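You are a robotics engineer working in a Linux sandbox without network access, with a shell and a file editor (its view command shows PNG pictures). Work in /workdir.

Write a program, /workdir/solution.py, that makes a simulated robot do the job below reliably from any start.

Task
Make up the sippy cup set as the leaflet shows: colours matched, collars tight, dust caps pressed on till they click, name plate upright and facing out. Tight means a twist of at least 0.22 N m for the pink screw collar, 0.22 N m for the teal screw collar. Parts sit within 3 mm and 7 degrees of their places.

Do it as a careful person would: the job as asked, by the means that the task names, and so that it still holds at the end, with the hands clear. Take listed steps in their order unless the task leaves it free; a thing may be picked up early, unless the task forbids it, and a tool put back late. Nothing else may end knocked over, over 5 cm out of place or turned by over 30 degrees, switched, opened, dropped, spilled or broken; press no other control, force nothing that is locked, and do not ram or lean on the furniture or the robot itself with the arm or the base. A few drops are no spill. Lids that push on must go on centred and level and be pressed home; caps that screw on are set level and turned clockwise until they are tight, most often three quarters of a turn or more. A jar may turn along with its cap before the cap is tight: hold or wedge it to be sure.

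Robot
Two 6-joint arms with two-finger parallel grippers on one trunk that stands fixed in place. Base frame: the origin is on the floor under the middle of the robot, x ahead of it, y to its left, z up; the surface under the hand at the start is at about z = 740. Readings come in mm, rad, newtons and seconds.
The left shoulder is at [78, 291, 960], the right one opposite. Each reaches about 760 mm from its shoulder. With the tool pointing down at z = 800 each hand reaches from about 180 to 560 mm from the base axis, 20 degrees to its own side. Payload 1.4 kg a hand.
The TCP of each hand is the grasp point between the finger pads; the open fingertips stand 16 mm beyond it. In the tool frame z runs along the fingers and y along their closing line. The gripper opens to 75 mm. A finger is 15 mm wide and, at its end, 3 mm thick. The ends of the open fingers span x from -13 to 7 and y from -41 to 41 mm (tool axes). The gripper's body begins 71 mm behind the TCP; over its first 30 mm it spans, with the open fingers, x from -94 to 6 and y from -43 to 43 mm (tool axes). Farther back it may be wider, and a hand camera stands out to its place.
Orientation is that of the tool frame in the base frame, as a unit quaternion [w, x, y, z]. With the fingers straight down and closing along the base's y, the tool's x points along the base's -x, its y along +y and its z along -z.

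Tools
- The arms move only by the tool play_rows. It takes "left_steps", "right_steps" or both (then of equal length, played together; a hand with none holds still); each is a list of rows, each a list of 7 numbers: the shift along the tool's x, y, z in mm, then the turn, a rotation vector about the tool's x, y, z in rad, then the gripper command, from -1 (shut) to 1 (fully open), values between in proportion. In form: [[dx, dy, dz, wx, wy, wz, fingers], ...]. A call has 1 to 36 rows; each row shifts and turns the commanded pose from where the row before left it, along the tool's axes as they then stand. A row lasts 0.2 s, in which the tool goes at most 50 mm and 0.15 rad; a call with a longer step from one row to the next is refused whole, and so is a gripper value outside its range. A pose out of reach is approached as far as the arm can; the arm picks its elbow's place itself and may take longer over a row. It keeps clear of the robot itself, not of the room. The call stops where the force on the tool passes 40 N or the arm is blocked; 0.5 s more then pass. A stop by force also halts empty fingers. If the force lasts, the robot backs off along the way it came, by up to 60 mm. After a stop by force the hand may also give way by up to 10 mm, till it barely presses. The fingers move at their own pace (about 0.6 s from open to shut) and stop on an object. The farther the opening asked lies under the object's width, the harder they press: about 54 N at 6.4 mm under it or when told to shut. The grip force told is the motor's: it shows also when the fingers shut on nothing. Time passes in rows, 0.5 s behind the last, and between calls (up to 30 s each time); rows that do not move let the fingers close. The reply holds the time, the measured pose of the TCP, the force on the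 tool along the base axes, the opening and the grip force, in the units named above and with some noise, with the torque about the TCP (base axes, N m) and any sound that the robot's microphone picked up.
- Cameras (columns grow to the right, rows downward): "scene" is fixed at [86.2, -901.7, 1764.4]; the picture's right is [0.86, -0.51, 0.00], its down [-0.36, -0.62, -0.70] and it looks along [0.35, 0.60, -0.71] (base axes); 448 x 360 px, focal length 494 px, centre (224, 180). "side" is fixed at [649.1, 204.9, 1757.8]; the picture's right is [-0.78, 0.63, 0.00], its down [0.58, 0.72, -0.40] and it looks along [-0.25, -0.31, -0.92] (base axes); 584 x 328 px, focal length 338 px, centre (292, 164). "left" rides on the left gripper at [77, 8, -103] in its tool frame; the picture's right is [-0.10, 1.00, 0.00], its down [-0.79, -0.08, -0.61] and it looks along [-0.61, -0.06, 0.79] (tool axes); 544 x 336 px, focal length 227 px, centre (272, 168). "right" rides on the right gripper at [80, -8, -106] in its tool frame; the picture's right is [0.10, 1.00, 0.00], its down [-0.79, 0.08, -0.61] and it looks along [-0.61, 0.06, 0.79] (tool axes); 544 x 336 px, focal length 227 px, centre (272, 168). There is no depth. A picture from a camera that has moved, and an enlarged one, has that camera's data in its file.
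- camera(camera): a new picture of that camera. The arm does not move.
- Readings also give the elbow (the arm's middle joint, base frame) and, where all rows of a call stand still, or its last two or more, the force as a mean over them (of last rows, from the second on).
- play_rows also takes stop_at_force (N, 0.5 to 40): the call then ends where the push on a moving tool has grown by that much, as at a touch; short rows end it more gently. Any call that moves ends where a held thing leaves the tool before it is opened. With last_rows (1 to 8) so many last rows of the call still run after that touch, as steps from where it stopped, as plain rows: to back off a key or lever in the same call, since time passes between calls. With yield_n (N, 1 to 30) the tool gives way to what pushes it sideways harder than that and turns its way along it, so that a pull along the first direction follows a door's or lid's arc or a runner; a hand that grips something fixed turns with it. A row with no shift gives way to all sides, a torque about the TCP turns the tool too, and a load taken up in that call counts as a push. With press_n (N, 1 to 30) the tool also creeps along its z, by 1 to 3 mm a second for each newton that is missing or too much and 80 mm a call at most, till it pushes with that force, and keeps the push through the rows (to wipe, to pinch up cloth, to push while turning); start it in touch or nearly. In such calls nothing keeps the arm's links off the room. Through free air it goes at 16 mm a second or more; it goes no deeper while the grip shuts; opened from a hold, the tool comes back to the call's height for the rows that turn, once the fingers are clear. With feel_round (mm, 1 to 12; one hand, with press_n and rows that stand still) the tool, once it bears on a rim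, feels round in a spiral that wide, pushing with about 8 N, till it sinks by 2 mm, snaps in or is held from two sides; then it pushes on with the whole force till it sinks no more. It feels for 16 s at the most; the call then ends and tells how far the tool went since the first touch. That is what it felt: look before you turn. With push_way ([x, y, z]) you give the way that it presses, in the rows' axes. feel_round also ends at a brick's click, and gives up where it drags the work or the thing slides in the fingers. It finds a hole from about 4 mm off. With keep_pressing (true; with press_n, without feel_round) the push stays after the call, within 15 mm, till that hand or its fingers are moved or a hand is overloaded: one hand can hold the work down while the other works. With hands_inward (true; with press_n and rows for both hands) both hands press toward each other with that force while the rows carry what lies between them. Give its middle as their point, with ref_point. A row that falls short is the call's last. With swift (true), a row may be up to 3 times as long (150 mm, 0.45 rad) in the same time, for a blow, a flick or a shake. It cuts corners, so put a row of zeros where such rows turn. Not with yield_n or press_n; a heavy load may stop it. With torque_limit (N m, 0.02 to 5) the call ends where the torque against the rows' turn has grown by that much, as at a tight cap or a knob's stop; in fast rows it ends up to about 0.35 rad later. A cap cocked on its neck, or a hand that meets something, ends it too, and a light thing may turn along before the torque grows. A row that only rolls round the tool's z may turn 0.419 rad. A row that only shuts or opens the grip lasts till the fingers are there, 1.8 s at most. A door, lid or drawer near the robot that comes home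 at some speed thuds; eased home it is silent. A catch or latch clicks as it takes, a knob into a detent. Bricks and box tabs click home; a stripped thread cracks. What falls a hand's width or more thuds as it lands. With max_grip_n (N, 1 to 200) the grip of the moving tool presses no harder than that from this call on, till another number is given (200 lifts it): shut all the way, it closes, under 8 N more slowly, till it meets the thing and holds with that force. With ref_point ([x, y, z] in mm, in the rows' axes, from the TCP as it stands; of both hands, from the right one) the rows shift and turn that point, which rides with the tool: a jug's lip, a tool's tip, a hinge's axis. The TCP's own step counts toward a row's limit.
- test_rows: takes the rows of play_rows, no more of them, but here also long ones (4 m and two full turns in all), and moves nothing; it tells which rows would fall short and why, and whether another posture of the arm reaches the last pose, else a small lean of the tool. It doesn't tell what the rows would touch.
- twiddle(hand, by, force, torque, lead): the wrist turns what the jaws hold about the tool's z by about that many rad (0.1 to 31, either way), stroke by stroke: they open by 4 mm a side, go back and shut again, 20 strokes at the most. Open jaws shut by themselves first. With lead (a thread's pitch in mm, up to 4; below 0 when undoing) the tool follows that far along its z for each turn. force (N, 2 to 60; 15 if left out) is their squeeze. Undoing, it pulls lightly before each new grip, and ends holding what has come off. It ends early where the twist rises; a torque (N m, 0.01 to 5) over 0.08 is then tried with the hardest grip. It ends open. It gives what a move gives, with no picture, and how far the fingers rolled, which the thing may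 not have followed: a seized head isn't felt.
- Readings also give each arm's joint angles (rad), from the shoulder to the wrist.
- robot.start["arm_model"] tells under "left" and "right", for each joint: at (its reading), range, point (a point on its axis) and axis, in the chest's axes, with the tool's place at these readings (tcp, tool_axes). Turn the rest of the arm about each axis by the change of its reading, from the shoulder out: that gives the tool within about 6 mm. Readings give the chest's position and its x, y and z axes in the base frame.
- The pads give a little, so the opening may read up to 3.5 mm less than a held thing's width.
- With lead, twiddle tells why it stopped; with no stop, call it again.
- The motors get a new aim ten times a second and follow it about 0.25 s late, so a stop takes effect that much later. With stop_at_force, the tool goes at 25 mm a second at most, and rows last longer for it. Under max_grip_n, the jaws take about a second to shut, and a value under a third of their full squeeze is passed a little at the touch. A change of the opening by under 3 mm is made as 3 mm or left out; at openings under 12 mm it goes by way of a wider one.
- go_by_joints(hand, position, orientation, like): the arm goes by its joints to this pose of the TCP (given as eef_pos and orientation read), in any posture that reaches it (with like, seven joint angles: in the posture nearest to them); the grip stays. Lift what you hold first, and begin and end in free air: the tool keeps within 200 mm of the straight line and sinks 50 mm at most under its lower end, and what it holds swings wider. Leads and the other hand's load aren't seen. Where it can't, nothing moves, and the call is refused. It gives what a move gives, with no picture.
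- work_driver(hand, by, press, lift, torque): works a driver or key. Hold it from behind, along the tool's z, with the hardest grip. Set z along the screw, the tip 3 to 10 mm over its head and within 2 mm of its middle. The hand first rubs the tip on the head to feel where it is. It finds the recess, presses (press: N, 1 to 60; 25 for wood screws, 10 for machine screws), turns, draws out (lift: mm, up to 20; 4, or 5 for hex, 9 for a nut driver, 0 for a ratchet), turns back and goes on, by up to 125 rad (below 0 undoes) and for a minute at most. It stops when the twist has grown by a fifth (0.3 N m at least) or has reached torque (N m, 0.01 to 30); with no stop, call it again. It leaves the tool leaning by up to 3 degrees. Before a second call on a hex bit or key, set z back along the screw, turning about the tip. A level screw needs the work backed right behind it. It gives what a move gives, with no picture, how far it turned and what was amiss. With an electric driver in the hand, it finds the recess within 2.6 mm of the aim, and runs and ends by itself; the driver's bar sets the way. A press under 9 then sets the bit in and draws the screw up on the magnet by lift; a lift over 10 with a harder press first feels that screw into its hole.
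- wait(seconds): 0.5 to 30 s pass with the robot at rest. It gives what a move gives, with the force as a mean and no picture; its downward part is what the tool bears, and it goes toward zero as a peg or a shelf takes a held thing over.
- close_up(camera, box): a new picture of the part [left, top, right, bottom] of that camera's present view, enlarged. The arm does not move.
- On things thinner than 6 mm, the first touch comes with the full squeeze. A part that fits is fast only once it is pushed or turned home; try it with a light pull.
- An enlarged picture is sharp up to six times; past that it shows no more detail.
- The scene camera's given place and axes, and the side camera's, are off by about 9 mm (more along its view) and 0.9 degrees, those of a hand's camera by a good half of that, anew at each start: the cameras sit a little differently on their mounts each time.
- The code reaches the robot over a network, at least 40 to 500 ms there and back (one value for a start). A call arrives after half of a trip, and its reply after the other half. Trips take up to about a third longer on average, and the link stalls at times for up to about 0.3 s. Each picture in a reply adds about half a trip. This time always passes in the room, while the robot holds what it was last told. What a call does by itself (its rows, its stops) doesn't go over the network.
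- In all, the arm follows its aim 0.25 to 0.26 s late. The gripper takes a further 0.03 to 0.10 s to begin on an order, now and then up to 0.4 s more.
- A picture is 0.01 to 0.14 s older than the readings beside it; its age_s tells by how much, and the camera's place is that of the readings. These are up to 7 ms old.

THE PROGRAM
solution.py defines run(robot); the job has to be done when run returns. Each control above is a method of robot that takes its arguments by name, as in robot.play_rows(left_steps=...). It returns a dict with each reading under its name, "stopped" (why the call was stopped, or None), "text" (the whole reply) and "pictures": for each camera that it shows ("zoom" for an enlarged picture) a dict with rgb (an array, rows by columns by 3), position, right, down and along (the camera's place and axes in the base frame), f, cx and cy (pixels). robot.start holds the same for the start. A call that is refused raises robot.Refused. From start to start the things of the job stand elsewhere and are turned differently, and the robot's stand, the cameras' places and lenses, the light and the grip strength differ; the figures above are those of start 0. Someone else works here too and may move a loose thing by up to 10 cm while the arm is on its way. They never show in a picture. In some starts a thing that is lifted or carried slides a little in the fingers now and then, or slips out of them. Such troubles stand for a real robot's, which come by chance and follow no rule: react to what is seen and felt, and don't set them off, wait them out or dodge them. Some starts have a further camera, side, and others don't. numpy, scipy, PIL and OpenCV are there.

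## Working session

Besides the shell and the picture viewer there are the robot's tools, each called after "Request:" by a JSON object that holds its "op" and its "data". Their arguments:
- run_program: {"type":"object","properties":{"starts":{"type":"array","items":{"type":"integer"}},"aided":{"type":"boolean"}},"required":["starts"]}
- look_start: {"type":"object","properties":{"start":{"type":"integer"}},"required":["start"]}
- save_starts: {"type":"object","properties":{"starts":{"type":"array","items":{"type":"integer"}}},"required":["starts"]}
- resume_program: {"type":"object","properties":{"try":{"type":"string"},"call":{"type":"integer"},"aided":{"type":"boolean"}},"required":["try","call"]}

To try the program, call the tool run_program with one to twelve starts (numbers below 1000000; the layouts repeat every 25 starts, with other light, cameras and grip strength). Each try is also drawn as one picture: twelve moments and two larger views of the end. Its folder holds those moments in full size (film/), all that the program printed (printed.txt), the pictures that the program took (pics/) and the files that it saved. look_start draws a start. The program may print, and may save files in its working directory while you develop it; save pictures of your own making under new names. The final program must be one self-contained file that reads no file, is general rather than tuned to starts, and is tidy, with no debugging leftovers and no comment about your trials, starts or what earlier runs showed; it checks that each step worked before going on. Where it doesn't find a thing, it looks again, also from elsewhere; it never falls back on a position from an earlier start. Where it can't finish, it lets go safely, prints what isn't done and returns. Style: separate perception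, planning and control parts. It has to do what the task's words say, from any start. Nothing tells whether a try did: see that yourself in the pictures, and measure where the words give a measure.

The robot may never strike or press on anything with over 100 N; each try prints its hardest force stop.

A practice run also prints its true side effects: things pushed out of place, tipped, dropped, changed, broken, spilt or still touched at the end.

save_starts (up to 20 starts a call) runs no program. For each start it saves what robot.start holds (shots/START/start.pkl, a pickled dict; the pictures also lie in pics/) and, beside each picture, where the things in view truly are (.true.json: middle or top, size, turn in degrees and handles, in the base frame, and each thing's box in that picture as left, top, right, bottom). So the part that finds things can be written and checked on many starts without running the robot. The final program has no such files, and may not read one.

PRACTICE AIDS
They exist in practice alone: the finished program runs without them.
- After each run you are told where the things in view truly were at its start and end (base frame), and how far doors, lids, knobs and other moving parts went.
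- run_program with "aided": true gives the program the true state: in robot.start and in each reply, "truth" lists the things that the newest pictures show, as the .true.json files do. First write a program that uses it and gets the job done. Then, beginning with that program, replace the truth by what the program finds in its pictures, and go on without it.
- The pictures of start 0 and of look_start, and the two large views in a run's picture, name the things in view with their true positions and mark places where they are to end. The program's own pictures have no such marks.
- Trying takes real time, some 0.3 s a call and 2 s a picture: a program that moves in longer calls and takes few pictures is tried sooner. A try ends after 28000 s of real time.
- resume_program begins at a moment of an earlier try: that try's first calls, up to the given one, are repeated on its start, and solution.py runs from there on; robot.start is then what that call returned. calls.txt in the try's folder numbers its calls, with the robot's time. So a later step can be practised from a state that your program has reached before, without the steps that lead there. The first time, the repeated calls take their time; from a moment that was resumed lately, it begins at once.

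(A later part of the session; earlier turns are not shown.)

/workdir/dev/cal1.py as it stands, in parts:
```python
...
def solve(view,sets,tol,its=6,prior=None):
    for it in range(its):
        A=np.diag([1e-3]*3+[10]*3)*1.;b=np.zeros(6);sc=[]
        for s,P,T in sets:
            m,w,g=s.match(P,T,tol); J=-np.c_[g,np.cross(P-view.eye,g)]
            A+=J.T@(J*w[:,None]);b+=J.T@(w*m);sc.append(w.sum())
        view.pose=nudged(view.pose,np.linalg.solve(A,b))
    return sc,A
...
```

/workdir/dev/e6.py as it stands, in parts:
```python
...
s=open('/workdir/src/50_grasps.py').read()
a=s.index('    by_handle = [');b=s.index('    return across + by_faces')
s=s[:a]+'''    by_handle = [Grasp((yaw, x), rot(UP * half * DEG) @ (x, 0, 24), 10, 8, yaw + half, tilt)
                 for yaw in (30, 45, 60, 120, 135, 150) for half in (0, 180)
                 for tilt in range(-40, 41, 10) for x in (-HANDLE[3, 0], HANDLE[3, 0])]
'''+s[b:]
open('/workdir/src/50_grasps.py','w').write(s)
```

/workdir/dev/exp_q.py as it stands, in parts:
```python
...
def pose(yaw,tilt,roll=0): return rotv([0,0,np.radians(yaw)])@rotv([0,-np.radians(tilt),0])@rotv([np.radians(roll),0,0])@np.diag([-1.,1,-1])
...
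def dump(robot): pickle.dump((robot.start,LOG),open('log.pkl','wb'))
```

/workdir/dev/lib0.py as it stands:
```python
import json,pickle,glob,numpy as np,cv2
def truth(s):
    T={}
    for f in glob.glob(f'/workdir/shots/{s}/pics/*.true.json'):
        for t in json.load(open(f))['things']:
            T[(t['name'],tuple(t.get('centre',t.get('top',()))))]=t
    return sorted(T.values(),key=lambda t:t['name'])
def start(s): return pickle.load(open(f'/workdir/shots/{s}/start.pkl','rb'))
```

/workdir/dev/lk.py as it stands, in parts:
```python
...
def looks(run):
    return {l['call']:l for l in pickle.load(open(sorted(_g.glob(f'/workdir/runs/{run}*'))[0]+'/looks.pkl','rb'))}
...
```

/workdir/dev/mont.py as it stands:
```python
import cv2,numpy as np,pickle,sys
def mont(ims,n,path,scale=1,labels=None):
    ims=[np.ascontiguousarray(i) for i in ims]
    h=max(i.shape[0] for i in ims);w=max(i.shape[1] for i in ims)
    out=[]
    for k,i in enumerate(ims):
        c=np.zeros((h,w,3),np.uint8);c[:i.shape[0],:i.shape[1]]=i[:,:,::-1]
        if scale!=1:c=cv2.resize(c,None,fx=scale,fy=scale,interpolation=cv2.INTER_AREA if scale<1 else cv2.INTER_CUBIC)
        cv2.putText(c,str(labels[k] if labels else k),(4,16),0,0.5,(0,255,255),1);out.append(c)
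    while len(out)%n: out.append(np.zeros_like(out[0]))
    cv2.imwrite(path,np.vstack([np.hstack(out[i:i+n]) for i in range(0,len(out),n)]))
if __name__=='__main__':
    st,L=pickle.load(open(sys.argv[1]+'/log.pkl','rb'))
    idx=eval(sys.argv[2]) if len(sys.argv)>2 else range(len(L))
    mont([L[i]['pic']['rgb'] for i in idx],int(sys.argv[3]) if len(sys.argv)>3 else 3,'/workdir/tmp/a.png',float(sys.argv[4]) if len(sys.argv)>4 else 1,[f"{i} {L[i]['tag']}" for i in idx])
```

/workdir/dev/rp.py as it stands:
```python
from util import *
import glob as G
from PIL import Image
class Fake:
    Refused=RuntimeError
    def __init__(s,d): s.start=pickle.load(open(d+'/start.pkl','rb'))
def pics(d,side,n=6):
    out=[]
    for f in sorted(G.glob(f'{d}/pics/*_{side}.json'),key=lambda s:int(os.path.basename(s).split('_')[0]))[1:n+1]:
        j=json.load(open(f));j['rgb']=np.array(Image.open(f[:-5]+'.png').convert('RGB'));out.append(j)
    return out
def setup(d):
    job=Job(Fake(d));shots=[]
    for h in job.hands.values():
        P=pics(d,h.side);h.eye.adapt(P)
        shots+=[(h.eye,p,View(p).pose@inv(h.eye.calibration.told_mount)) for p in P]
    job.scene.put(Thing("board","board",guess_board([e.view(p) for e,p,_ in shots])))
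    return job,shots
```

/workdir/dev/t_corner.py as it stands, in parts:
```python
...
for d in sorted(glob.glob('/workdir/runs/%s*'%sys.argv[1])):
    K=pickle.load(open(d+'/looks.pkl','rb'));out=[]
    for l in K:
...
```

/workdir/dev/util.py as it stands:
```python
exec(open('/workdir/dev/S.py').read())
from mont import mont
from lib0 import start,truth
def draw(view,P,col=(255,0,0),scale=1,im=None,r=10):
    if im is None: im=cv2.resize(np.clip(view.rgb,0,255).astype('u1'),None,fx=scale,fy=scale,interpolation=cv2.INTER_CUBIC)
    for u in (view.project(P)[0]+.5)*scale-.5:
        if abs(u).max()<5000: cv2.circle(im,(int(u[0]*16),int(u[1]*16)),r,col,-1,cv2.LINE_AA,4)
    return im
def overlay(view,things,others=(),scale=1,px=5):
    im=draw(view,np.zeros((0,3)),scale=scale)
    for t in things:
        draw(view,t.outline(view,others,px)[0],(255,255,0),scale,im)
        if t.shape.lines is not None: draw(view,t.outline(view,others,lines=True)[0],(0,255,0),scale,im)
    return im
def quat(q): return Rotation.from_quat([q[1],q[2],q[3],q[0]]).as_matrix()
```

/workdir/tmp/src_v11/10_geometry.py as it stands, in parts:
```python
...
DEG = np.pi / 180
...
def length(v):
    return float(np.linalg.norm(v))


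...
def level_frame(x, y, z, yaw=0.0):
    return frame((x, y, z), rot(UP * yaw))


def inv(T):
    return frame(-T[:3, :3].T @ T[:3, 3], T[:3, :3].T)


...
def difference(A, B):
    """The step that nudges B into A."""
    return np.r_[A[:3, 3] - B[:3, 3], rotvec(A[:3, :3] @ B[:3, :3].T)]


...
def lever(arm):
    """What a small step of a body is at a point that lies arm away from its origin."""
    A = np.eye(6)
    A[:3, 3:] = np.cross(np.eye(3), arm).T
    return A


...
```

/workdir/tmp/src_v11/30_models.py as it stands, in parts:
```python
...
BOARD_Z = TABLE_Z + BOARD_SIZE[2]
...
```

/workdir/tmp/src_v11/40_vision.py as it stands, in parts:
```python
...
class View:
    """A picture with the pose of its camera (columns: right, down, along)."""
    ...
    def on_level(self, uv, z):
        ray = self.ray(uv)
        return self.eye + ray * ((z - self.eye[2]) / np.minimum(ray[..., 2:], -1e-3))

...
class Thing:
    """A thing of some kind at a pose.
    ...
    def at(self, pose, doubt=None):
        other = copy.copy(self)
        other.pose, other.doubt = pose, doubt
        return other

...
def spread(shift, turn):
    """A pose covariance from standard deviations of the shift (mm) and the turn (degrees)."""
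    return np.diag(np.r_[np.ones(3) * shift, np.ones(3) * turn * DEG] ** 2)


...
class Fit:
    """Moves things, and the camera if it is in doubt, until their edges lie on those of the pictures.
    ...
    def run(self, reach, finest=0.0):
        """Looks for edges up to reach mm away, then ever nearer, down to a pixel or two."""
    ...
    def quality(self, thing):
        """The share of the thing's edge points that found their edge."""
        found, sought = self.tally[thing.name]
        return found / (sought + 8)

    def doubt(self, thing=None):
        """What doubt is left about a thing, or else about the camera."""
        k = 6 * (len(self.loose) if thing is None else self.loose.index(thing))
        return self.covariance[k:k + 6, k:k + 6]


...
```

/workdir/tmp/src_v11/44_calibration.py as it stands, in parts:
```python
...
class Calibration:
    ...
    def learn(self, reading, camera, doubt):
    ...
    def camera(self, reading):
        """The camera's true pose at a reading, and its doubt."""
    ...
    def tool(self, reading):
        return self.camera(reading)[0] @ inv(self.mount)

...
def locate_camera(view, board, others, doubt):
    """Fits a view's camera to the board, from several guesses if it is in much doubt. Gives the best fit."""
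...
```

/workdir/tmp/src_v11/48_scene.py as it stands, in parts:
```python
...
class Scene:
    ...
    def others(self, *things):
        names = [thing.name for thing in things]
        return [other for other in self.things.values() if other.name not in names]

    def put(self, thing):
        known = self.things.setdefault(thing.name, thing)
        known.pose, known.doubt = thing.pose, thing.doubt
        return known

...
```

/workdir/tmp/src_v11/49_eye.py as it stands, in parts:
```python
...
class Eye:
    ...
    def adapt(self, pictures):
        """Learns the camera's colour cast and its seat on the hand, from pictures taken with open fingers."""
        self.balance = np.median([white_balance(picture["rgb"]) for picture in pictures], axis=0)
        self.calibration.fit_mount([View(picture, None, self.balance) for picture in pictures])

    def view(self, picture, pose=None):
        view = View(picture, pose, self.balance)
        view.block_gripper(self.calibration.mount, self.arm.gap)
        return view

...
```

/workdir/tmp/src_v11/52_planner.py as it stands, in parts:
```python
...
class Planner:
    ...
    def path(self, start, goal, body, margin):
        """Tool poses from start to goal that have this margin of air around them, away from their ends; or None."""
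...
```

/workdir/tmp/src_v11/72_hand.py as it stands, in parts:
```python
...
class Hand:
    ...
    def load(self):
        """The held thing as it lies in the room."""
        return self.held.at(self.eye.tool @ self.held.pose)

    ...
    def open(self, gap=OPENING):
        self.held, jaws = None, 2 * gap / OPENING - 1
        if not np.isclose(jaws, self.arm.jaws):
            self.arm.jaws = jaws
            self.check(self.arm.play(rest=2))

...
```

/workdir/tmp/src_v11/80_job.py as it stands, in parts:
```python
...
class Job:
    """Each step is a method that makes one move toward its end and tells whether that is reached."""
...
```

View /workdir/tmp/a.png

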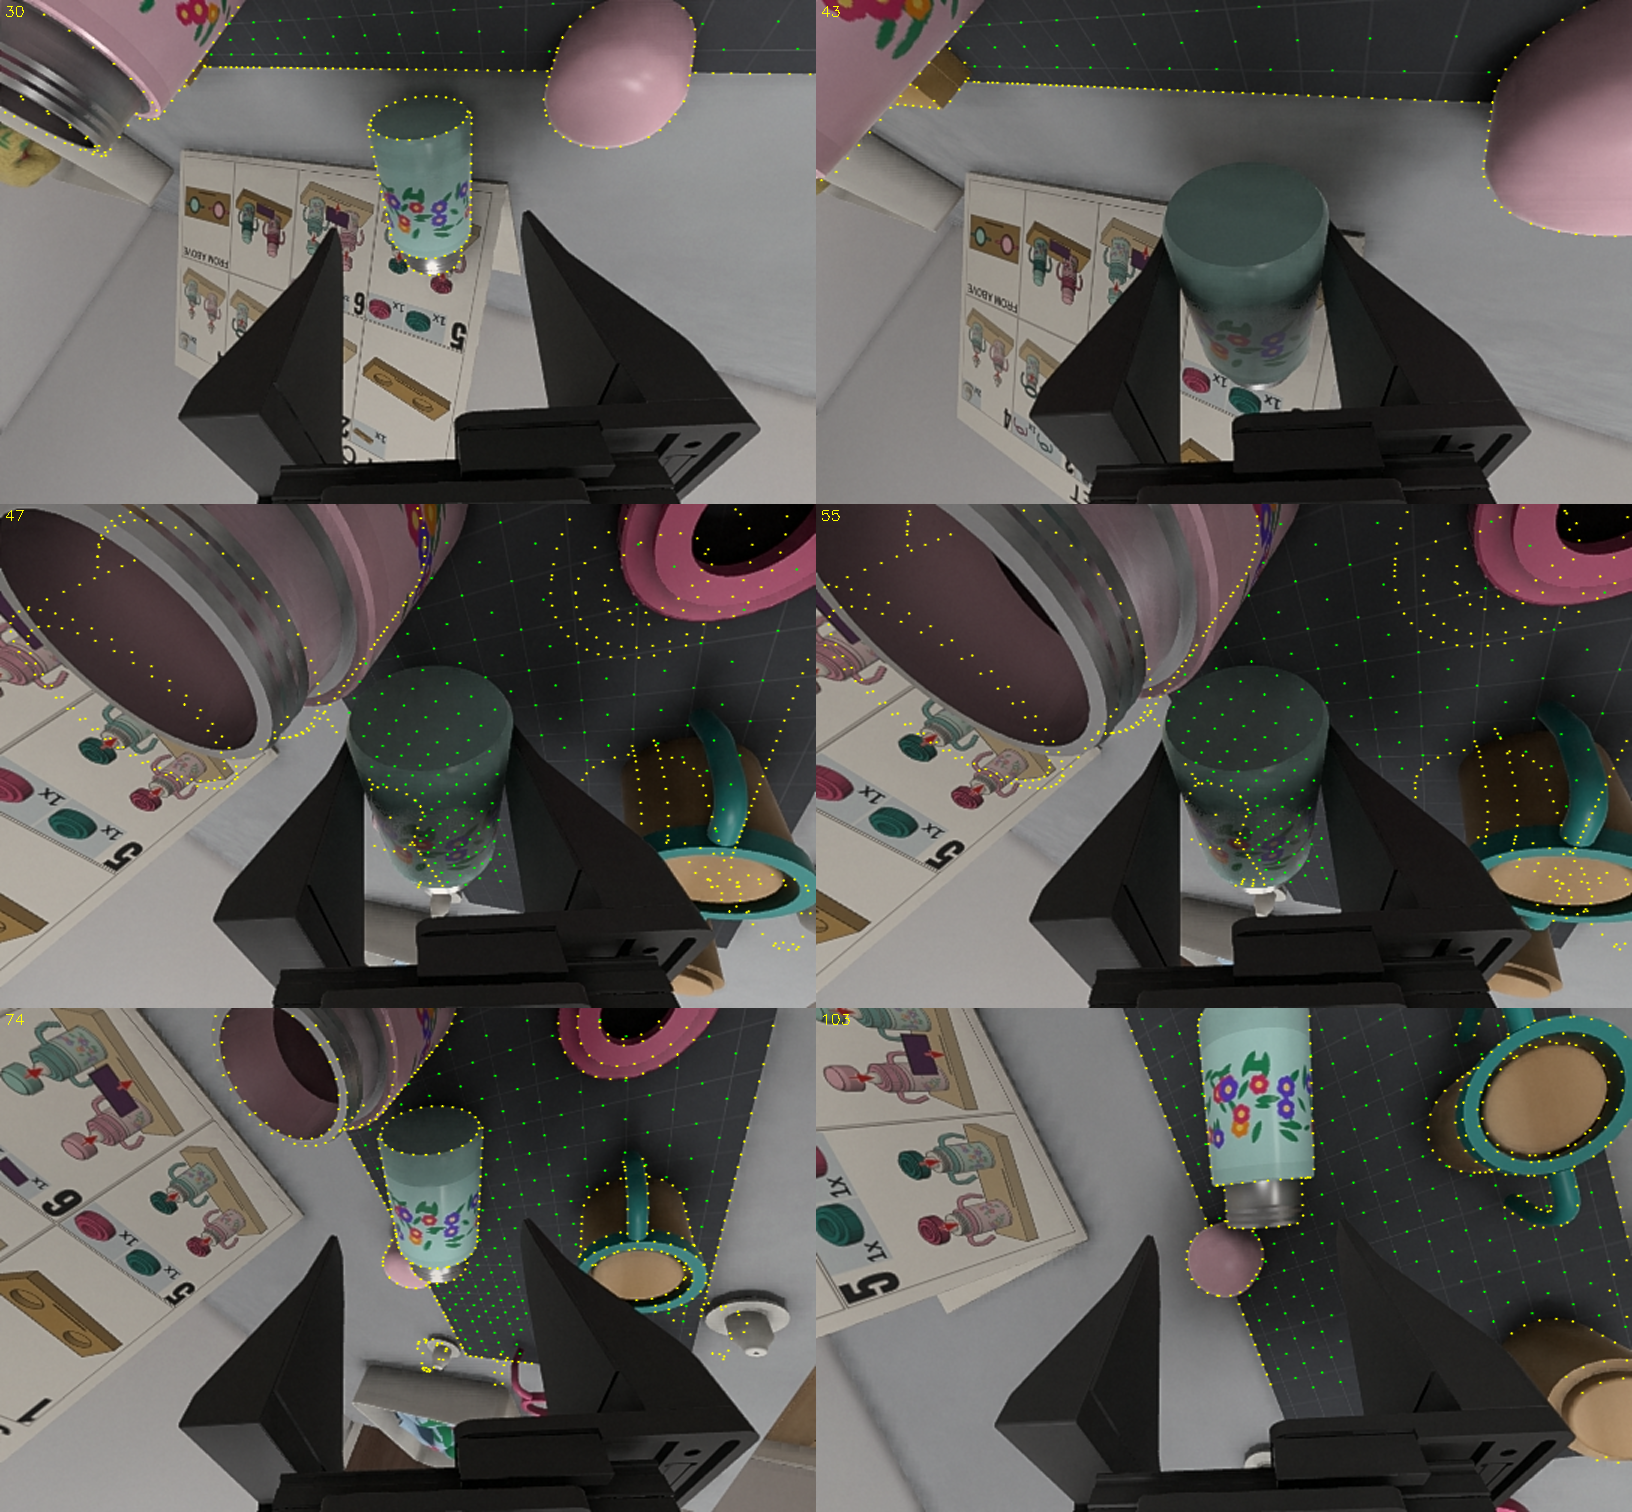

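```bash
cd /workdir; ls runs/038_start214/pics | head -50; head -60 runs/038_start214/calls.txt | cut -c1-100; cat dev/S.py; cat dev/build.py; ls runs | tail -40; df -h /workdir | tail -1; grep -c "board slid" runs/03[3-8]*/log.txt | grep -v ':0'; grep -c "strayed" runs/03[5-8]*/log.txt | grep -v ':0'
```

```text
000_left.json
000_left.png
000_right.json
000_right.png
000_scene.json
000_scene.png
000_side.json
000_side.png
004_left.json
004_left.png
006_left.json
006_left.png
009_left.json
009_left.png
011_left.json
011_left.png
014_left.json
014_left.png
016_left.json
016_left.png
021_right.json
021_right.png
023_right.json
023_right.png
026_right.json
026_right.png
028_right.json
028_right.png
031_right.json
031_right.png
033_right.json
033_right.png
039_left.json
039_left.png
040_zoom.json
040_zoom.png
047_left.json
047_left.png
048_zoom.json
048_zoom.png
054_left.json
054_left.png
056_zoom.json
056_zoom.png
060_left.json
060_left.png
061_zoom.json
061_zoom.png
069_left.json
069_left.png
1 3.8 s play_rows
2 5.7 s play_rows
3 6.1 s camera
4 8.9 s play_rows
5 9.3 s camera
6 13.6 s play_rows
7 14.0 s camera
8 17.3 s play_rows
9 17.7 s camera
10 20.6 s play_rows
11 21.0 s camera
12 25.4 s play_rows
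13 25.8 s camera
14 29.5 s play_rows
15 32.5 s play_rows
16 32.9 s camera
17 35.8 s play_rows
18 36.1 s camera
19 40.7 s play_rows
20 41.0 s camera
21 44.4 s play_rows
22 44.7 s camera
23 47.6 s play_rows
24 47.9 s camera
25 52.3 s play_rows
26 52.7 s camera
27 85.7 s play_rows
28 91.4 s play_rows
29 91.8 s camera
30 92.6 s close_up
31 95.5 s play_rows
32 96.9 s play_rows
33 98.2 s play_rows
34 99.5 s play_rows
35 100.8 s play_rows
36 101.1 s camera
37 101.8 s close_up
38 103.5 s play_rows
39 105.8 s play_rows
40 107.3 s play_rows
41 108.5 s play_rows
42 108.9 s camera
43 109.6 s close_up
44 115.2 s play_rows
45 116.5 s play_rows
46 116.8 s camera
47 118.0 s close_up
48 120.0 s play_rows
49 121.2 s play_rows
50 122.5 s play_rows
51 123.8 s play_rows
52 125.0 s play_rows
53 126.3 s play_rows
54 126.7 s camera
55 127.5 s close_up
56 129.5 s play_rows
57 131.0 s play_rows
58 132.5 s play_rows
59 133.8 s play_rows
60 134.2 s camera
# loads all src modules into this namespace (for offline work)
import glob as _g
for _f in sorted(_g.glob('/workdir/src/*.py')): exec(compile(open(_f).read(),_f,'exec'))
import pickle,time,sys,json,os
np.set_printoptions(precision=2,suppress=True,linewidth=200)
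import glob,sys
def source(upto=99,extra=()):
    fs=[f for f in sorted(glob.glob('/workdir/src/*.py')) if int(f.split('/')[-1][:2])<=upto]
    return '\n\n\n'.join(open(f).read().strip('\n') for f in fs+list(extra))+'\n'
if __name__=='__main__':
    upto=int(sys.argv[1]) if len(sys.argv)>1 else 99
    s=source(upto,sys.argv[2:]); compile(s,'solution.py','exec'); open('/workdir/solution.py','w').write(s); print(len(s.split('\n')),'lines')
030_start178
030_start179
030_start180
030_start181
030_start183
030_start184
030_start189
030_start190
030_start197
030_start238
031_start183
032_start183
033_start183
034_start197
035_start183
036_start175
037_start200
037_start201
037_start202
037_start203
037_start204
037_start205
037_start206
037_start207
037_start208
037_start209
037_start222
037_start263
038_start210
038_start211
038_start212
038_start214
038_start215
038_start216
038_start217
038_start218
038_start219
038_start220
038_start221
038_start223
/dev/vda        252G   24G   58G  30% /
runs/037_start203/log.txt:1
runs/037_start205/log.txt:1
runs/037_start263/log.txt:14
runs/038_start214/log.txt:30
runs/038_start218/log.txt:1
runs/038_start219/log.txt:2
runs/038_start221/log.txt:1
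runs/036_start175/log.txt:3
runs/037_start205/log.txt:1
runs/037_start206/log.txt:1
runs/037_start207/log.txt:1
runs/037_start209/log.txt:2
runs/037_start263/log.txt:8
runs/038_start214/log.txt:6
runs/038_start217/log.txt:1
runs/038_start218/log.txt:1
```

```bash
cd /workdir; grep -E "board slid|strayed" runs/037_start{203,205,206,207,209,263}/log.txt runs/038_start{217,218,219,221}/log.txt | sed 's/runs\///; s/log.txt://; s/  */ /g'
```

```text
037_start203/[415] MISHAP(no) board slid [1.4 1.9 0. 0. 0. 0.2]
037_start205/[263] MISHAP(no) strayed pink collar
037_start205/[1253] MISHAP(no) board slid [ 2.4 3.3 0. 0. 0. -0.1]
037_start206/[157] MISHAP(no) strayed teal collar
037_start207/[888] MISHAP(no) strayed teal cap
037_start209/[321] MISHAP(no) strayed block 2
037_start209/[1031] MISHAP(no) strayed teal cap
037_start263/[65] MISHAP(no) board slid [-5.7 4.2 0. 0. 0. -0.5]
037_start263/[78] MISHAP(no) board slid [ 4.2 -0.2 0. 0. 0. 0.8]
037_start263/[81] MISHAP(no) strayed pink cup
037_start263/[81] MISHAP(no) strayed teal ring
037_start263/[107] MISHAP(no) board slid [ 1.6 -3.5 0. 0. 0. -0.2]
037_start263/[146] MISHAP(no) board slid [-4.4 4.4 0. 0. 0. -0.5]
037_start263/[159] MISHAP(no) board slid [ 3. -1.2 0. 0. 0. 0.5]
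037_start263/[162] MISHAP(no) strayed pink collar
037_start263/[188] MISHAP(no) board slid [ 1.6 -3. 0. 0. 0. -0.1]
037_start263/[227] MISHAP(no) board slid [-5.2 4.4 0. 0. 0. -0.5]
037_start263/[240] MISHAP(no) board slid [ 3.3 -0.9 0. 0. 0. 0.7]
037_start263/[408] MISHAP(no) board slid [-3.6 1. 0. 0. 0. -0.6]
037_start263/[421] MISHAP(no) board slid [ 3.8 -1.6 0. 0. 0. 0.5]
037_start263/[425] MISHAP(no) strayed teal spout
037_start263/[425] MISHAP(no) strayed pink spout
037_start263/[425] MISHAP(no) strayed block 1
037_start263/[489] MISHAP(no) board slid [-3.5 1.3 0. 0. 0. -0.5]
037_start263/[502] MISHAP(no) board slid [ 3. -0.5 0. 0. 0. 0.6]
037_start263/[506] MISHAP(no) strayed pink ring
037_start263/[571] MISHAP(no) board slid [-3. 0.2 0. 0. 0. -0.7]
037_start263/[584] MISHAP(no) board slid [ 3.7 -1.3 0. 0. 0. 0.5]
037_start263/[751] MISHAP(no) strayed pink cap
038_start217/[1087] MISHAP(no) strayed teal cap
038_start218/[103] MISHAP(no) board slid [ 1.2 -1.3 0. 0. 0. -0.2]
038_start218/[203] MISHAP(no) strayed pink spout
038_start219/[1024] MISHAP(no) board slid [3.2 2.8 0. 0. 0. 0.4]
038_start219/[1209] MISHAP(no) board slid [-3.3 -1.4 0. 0. 0. -0.3]
038_start221/[1156] MISHAP(no) board slid [2.2 1.2 0. 0. 0. 0.3]
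```

```bash
cd /workdir; grep -c "board slid" runs/0[0-3]*/log.txt | grep -v ':0'; ls runs/038_start214/film | head -20
```

```text
runs/025_start131/log.txt:2
runs/026_start142/log.txt:3
runs/026_start145/log.txt:1
runs/026_start147/log.txt:1
runs/027_start153/log.txt:1
runs/030_start178/log.txt:2
runs/030_start180/log.txt:1
runs/030_start181/log.txt:1
runs/030_start184/log.txt:1
runs/030_start189/log.txt:1
runs/037_start203/log.txt:1
runs/037_start205/log.txt:1
runs/037_start263/log.txt:14
runs/038_start214/log.txt:30
runs/038_start218/log.txt:1
runs/038_start219/log.txt:2
runs/038_start221/log.txt:1
00_0s.png
01_41s.png
02_115s.png
03_161s.png
04_269s.png
05_394s.png
06_639s.png
07_892s.png
08_1111s.png
09_1300s.png
10_1601s.png
11_1873s.png
```

```bash
cd /workdir
cat > dev/t_b2.py <<'E'
from util import *
import glob as G
from PIL import Image
for d in sorted(G.glob('/workdir/runs/02[2-9]*')+G.glob('/workdir/runs/03*')):
    fs=sorted(G.glob(d+'/film/*.png'));ss=sorted(G.glob(d+'/survey_*.pkl'),key=lambda s:int(s.split('_')[-1][:-4]))
    if len(fs)<2 or not os.path.exists(d+'/pics/000_scene.json'): continue
    j=json.load(open(d+'/pics/000_scene.json'))
    ims=[np.array(Image.open(f).convert('RGB')) for f in (fs[0],fs[-1])]
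    k=ims[0].shape[1]/(2*j['cx']);j=dict(j,f=j['f']*k,cx=j['cx']*k,cy=j['cy']*k)
    if ss:
        T={a[0]:Thing(*a) for a in pickle.load(open(ss[0],'rb'))[1]};b=T['board']
    else: b=Thing('board','board',level_frame(480,-50,749,-90*DEG))
    v=View(dict(j,rgb=ims[0]));locate_camera(v,b,[],spread(20,1.5))
    w=View(dict(j,rgb=ims[1]),v.pose);out=[]
    for u in (v,w):
        c=b.at(b.pose,spread((8,8,.01),(.001,.001,1.5)));f=Fit([u],[c]).run(12);out.append((c.pose,f.quality(c)))
    dd=difference(out[1][0],out[0][0])
    if length(dd[:2])>1.0 or abs(dd[5])>.15*DEG: print(os.path.basename(d),dd[:2],round(dd[5]/DEG,2),round(out[0][1],2),round(out[1][1],2),flush=True)
print('done')
E
dev/py t_b2.py
```

```text
022_start0 [-0.4  -1.44] 0.13 0.25 0.16
022_start1 [0.17 3.6 ] 0.49 0.16 0.16
022_start18 [0.56 6.03] 0.0 0.58 0.52
022_start8 [0.8  1.51] 0.02 0.32 0.33
025_start127 [ 0.23 -0.98] 0.04 0.37 0.38
025_start128 [1.73 0.75] 0.15 0.49 0.53
025_start129 [0.75 3.01] -0.06 0.23 0.18
025_start131 [0.96 6.16] -0.04 0.48 0.57
025_start132 [0.22 3.04] 0.03 0.32 0.29
025_start134 [-0.03  2.12] 0.01 0.37 0.35
025_start136 [-0.4  -0.61] -0.16 0.3 0.14
025_start137 [1.52 0.81] 0.17 0.45 0.41
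025_start139 [-0.45  1.78] -0.17 0.16 0.14
026_start140 [0.43 2.67] 0.16 0.26 0.22
026_start141 [1.27 1.41] 0.01 0.25 0.28
026_start142 [1.81 0.2 ] 0.14 0.3 0.36
026_start144 [0.21 0.28] 0.45 0.23 0.24
026_start145 [ 0.25 -6.23] -0.0 0.44 0.28
026_start147 [ 2.35 -4.29] 0.11 0.72 0.55
026_start149 [ 0.28 -2.73] 0.03 0.47 0.26
026_start151 [0.22 3.94] -0.0 0.56 0.3
027_start150 [ 1.44 -0.73] -0.82 0.18 0.19
027_start152 [0.79 0.05] -0.2 0.46 0.35
027_start153 [ 2.16 -4.49] 0.07 0.49 0.5
027_start154 [1.09 0.66] 0.07 0.18 0.13
027_start155 [ 1.55 -5.31] -0.08 0.26 0.31
027_start156 [ 2.11 -2.42] 0.12 0.59 0.46
027_start157 [0.73 1.69] 0.17 0.5 0.23
027_start158 [ 0.93 -1.42] 0.16 0.21 0.16
027_start159 [1.14 0.04] 0.02 0.37 0.42
027_start164 [ 1.5  -2.44] 0.41 0.27 0.11
028_start162 [-0.14 -1.29] -0.08 0.37 0.33
028_start166 [-1.44  0.84] -0.05 0.26 0.17
028_start167 [ 1.23 -2.71] 0.15 0.37 0.39
028_start168 [ 1.15 -2.87] -0.99 0.28 0.31
028_start169 [2.01 0.82] 0.13 0.47 0.47
028_start171 [ 4.12 -1.44] 0.35 0.3 0.14
028_start172 [1.09 1.2 ] 0.04 0.47 0.43
028_start173 [0.9  0.65] 0.15 0.53 0.36
028_start174 [1.28 2.33] 0.14 0.51 0.47
030_start175 [1.29 0.05] 0.05 0.35 0.34
030_start176 [-2.96  0.56] -0.55 0.54 0.19
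030_start178 [1.81 0.77] 0.11 0.36 0.39
030_start179 [-1.53 -6.2 ] 1.23 0.13 0.13
030_start181 [1.52 0.6 ] 0.21 0.38 0.5
030_start184 [2.13 0.2 ] 0.17 0.31 0.33
030_start189 [-0.08 -1.43] -0.05 0.28 0.24
030_start197 [0.96 2.56] 0.06 0.68 0.42
030_start238 [ 1.64 -0.06] 0.11 0.21 0.2
037_start200 [0.07 0.09] 0.18 0.24 0.23
037_start202 [ 0.17 -2.58] -0.03 0.41 0.37
037_start203 [0.82 5.83] -0.18 0.41 0.12
037_start204 [-0.26  1.61] -0.15 0.36 0.16
037_start205 [-0.08  1.93] -0.02 0.42 0.35
037_start206 [-0.92  2.4 ] -0.38 0.21 0.21
037_start207 [0.97 0.52] 0.14 0.37 0.32
037_start209 [ 1.25 -0.05] 0.01 0.5 0.5
037_start222 [ 0.05 -1.78] 0.01 0.27 0.26
038_start211 [ 0.16 -1.09] -0.02 0.41 0.35
038_start212 [1.39 0.22] 0.13 0.42 0.33
038_start215 [-0.1  -1.01] 0.21 0.24 0.2
038_start217 [0.77 5.26] -0.14 0.27 0.2
038_start218 [ 1.1  -1.09] 0.04 0.27 0.3
038_start219 [ 0.59 -1.34] -0.15 0.24 0.15
038_start220 [1.9  1.16] 0.12 0.32 0.37
038_start223 [ 1.18 -0.26] 0.05 0.25 0.24
done
```

```bash
cd /workdir; cat > dev/seq.py <<'E'
# the sequence of hand pictures of a debug run, with the scene as then known, all in the first board frame
from util import *
import glob as G
from PIL import Image
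from rp import Fake
def pic(f):
    j=json.load(open(f));j['rgb']=np.array(Image.open(f[:-5]+'.png').convert('RGB'));return j
def sequence(d):
    c=d+'/seq.pkl'
    if os.path.exists(c): return pickle.load(open(c,'rb'))
    fs=sorted((f for f in G.glob(d+'/pics/*.json') if not os.path.basename(f).startswith('000')),key=lambda s:int(os.path.basename(s).split('_')[0]))
    calls=[int(l.split()[0]) for l in open(d+'/calls.txt') if l.split() and l.split()[-1] in('camera','close_up')]
    assert len(calls)==len(fs),(len(calls),len(fs))
    L={l['call']:l for l in pickle.load(open(d+'/looks.pkl','rb'))}
    SV=sorted((int(s.split('_')[-1][:-4]),s) for s in G.glob(d+'/survey_*.pkl'));out=[];b0=None
    for call,f in zip(calls,fs):
        side=f.split('_')[-1][:-5]
        if side=='zoom': continue
        if call+1 in L:
            l=L[call+1];after={a[0]:a for a in l['things']}['board'][2]
            e=dict(things=l['before'],pose=l['views'][1][3],gap=l['gap'],held=l['held'],target=l['target'],look=True)
        else:
            k,s=next(x for x in SV if x[0]>=call);S=pickle.load(open(s,'rb'));after={a[0]:a for a in S[1]}['board'][2]
            n=sum(1 for c2 in calls if call<c2<=k);e=dict(things=S[1],pose=S[0][-1-n][3],gap=75.,held=None,target=None,look=False)
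        b={a[0]:a for a in e['things']}['board'][2];b0=b if b0 is None else b0
        e['things']=[(a[0],a[1],b0@inv(b)@a[2],*a[3:]) for a in e['things']];e['pose']=b0@inv(after)@e['pose']
        out.append(dict(e,call=call,side=side,file=f))
    pickle.dump(out,open(c,'wb'));return out
def begin(d):
    """A job after its first views, and the rest of the sequence."""
    Sq=sequence(d);job=Job(Fake(d));first=[e for e in Sq if e['call']<=min(int(s.split('_')[-1][:-4]) for s in G.glob(d+'/survey_*.pkl'))]
    board=job.scene.put(Thing(*{a[0]:a for a in Sq[0]['things']}['board']))
    for h in job.hands.values():
        E=[e for e in first if e['side']==h.side];P=[pic(e['file']) for e in E];h.eye.adapt(P);c=h.eye.calibration
        for e,p in zip(E,P):
            v=h.eye.view(p,e['pose']);f=Fit([v],[board],[],spread(5,1)).run(3);c.learn(View(p).pose@inv(c.told_mount),v.pose,f.doubt())
    return job,Sq[len(first):]
def stage(job,e):
    eye=job.hands[e['side']].eye;p=pic(e['file']);eye.arm.gap=e['gap'];reading=View(p).pose@inv(eye.calibration.told_mount)
    job.scene.things={a[0]:Thing(*a) for a in e['things']};h=e['held']
    load=[Thing(h[0],h[1],eye.calibration.tool(reading)@h[4])] if h else []
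    return eye,p,reading,load
E
cat src/70_arm.py | sed -n 1,45p
cat > dev/t_b3.py <<'E'
from seq import *
R=[]
for d in sorted(G.glob('/workdir/runs/03[78]*'))[int(sys.argv[1])::2]:
    job,Sq=begin(d)
    for e in Sq:
        eye,p,reading,load=stage(job,e);prior,doubt=eye.calibration.camera(reading);sc=job.scene;b=sc.things['board']
        v=eye.view(p,e['pose']);spot=v.on_level(v.centre*[1,.5],BOARD_Z);off=lever(spot-v.eye)
        blur=np.sqrt(np.trace((off@doubt@off.T)[:3,:3]));dd=difference(e['pose'],prior);err=length((off@dd)[:3])
        load=[t.at(e['pose']@inv(eye.calibration.mount)@e['held'][4]) for t in load]
        f=Fit([v],[t.at(t.pose) for t in sc.others()],sc.others()+load,spread(.02,.002)).run(2)
        tb=f.tally['board'];tl=sum(t for n,t in f.tally.items() if n!='board')+np.zeros(2);grid=f.support-tb[0]-tl[0]
        g=Fit([v],[b],sc.others()+load,doubt,{'camera':prior}).run(2)
        R.append((os.path.basename(d),e['call'],e['look'],blur,err,dd@np.linalg.solve(doubt,dd),*tb,*tl,grid))
        eye.calibration.learn(reading,e['pose'],g.doubt())
    print(d,len(R),flush=True)
pickle.dump(R,open(f'/workdir/tmp/b3_{sys.argv[1]}.pkl','wb'))
E
(dev/py t_b3.py 0 > tmp/b3_0.txt 2>&1 &); timeout 560 dev/py t_b3.py 1; cat tmp/b3_0.txt
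```

```text
# ======================================================================
# Control: one arm, moved by what its motors read.
# ======================================================================

class Arm:
    """Plays rows, and keeps track of the pose that the arm was last told to take and how far it sags from that."""

    MOST_ROWS = 36
    STIFFNESS = 2.3

    def __init__(self, robot, side):
        self.robot, self.side = robot, side
        chest = frame(robot.start["chest position"], np.transpose(robot.start["chest axes"]))
        self.linkage = Linkage(robot.start["arm_model"][side], chest)
        self.clicks = 0
        self.note(robot.start)
        self.aim, self.jaws = self.reading, 1.0
        self.sag, self.free_sag, self.steps = np.zeros(6), np.zeros(6), 0

    def note(self, reply):
        w, x, y, z = reply[self.side + "_orientation"]
        self.reading = frame(reply[self.side + "_eef_pos"], Rotation.from_quat([x, y, z, w]).as_matrix())
        self.gap = reply[self.side + "_finger_gap"]
        self.force = np.array(reply[self.side + "_contact_force"])
        self.moment = np.array(reply[self.side + "_moment"])
        self.clicks += bool(re.search("heard:.*(snap|click)", reply["text"]))

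    @property
    def is_bumping(self):
        """Whether the arm feels more than its own friction can account for."""
        return length(self.force) > 24 or length(self.moment) > 0.6

    def rows_through(self, poses, pace):
        rows, at = [], self.aim
        for pose in poses:
            step = difference(pose, at)
            n = int(np.ceil(max(length(step[:3]) / pace, length(step[3:]) / 0.13, 1e-6)))
            for i in range(n):
                axes = between(at, pose, i / n)[:3, :3]
                rows.append([*(step[:3] @ axes / n), *(step[3:] @ axes / n)])
            at = pose
        return rows

    def play(self, poses=(), pace=35.0, rest=1, **options):
        """Goes through poses at pace mm a row, then stands for some rows. Tells whether it stopped short."""
/workdir/runs/037_start201 204
/workdir/runs/037_start203 391
/workdir/runs/037_start205 596
/workdir/runs/037_start207 773
/workdir/runs/037_start209 981
/workdir/runs/037_start263 1373
/workdir/runs/038_start211 1572
/workdir/runs/038_start214 1816
/workdir/runs/038_start216 1991
/workdir/runs/038_start218 2154
/workdir/runs/038_start220 2328
/workdir/runs/038_start223 2490
/workdir/runs/037_start200 183
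/workdir/runs/037_start202 371
/workdir/runs/037_start204 571
/workdir/runs/037_start206 755
/workdir/runs/037_start208 924
/workdir/runs/037_start222 1079
/workdir/runs/038_start210 1229
/workdir/runs/038_start212 1422
/workdir/runs/038_start215 1578
/workdir/runs/038_start217 1766
/workdir/runs/038_start219 1958
/workdir/runs/038_start221 2139
```

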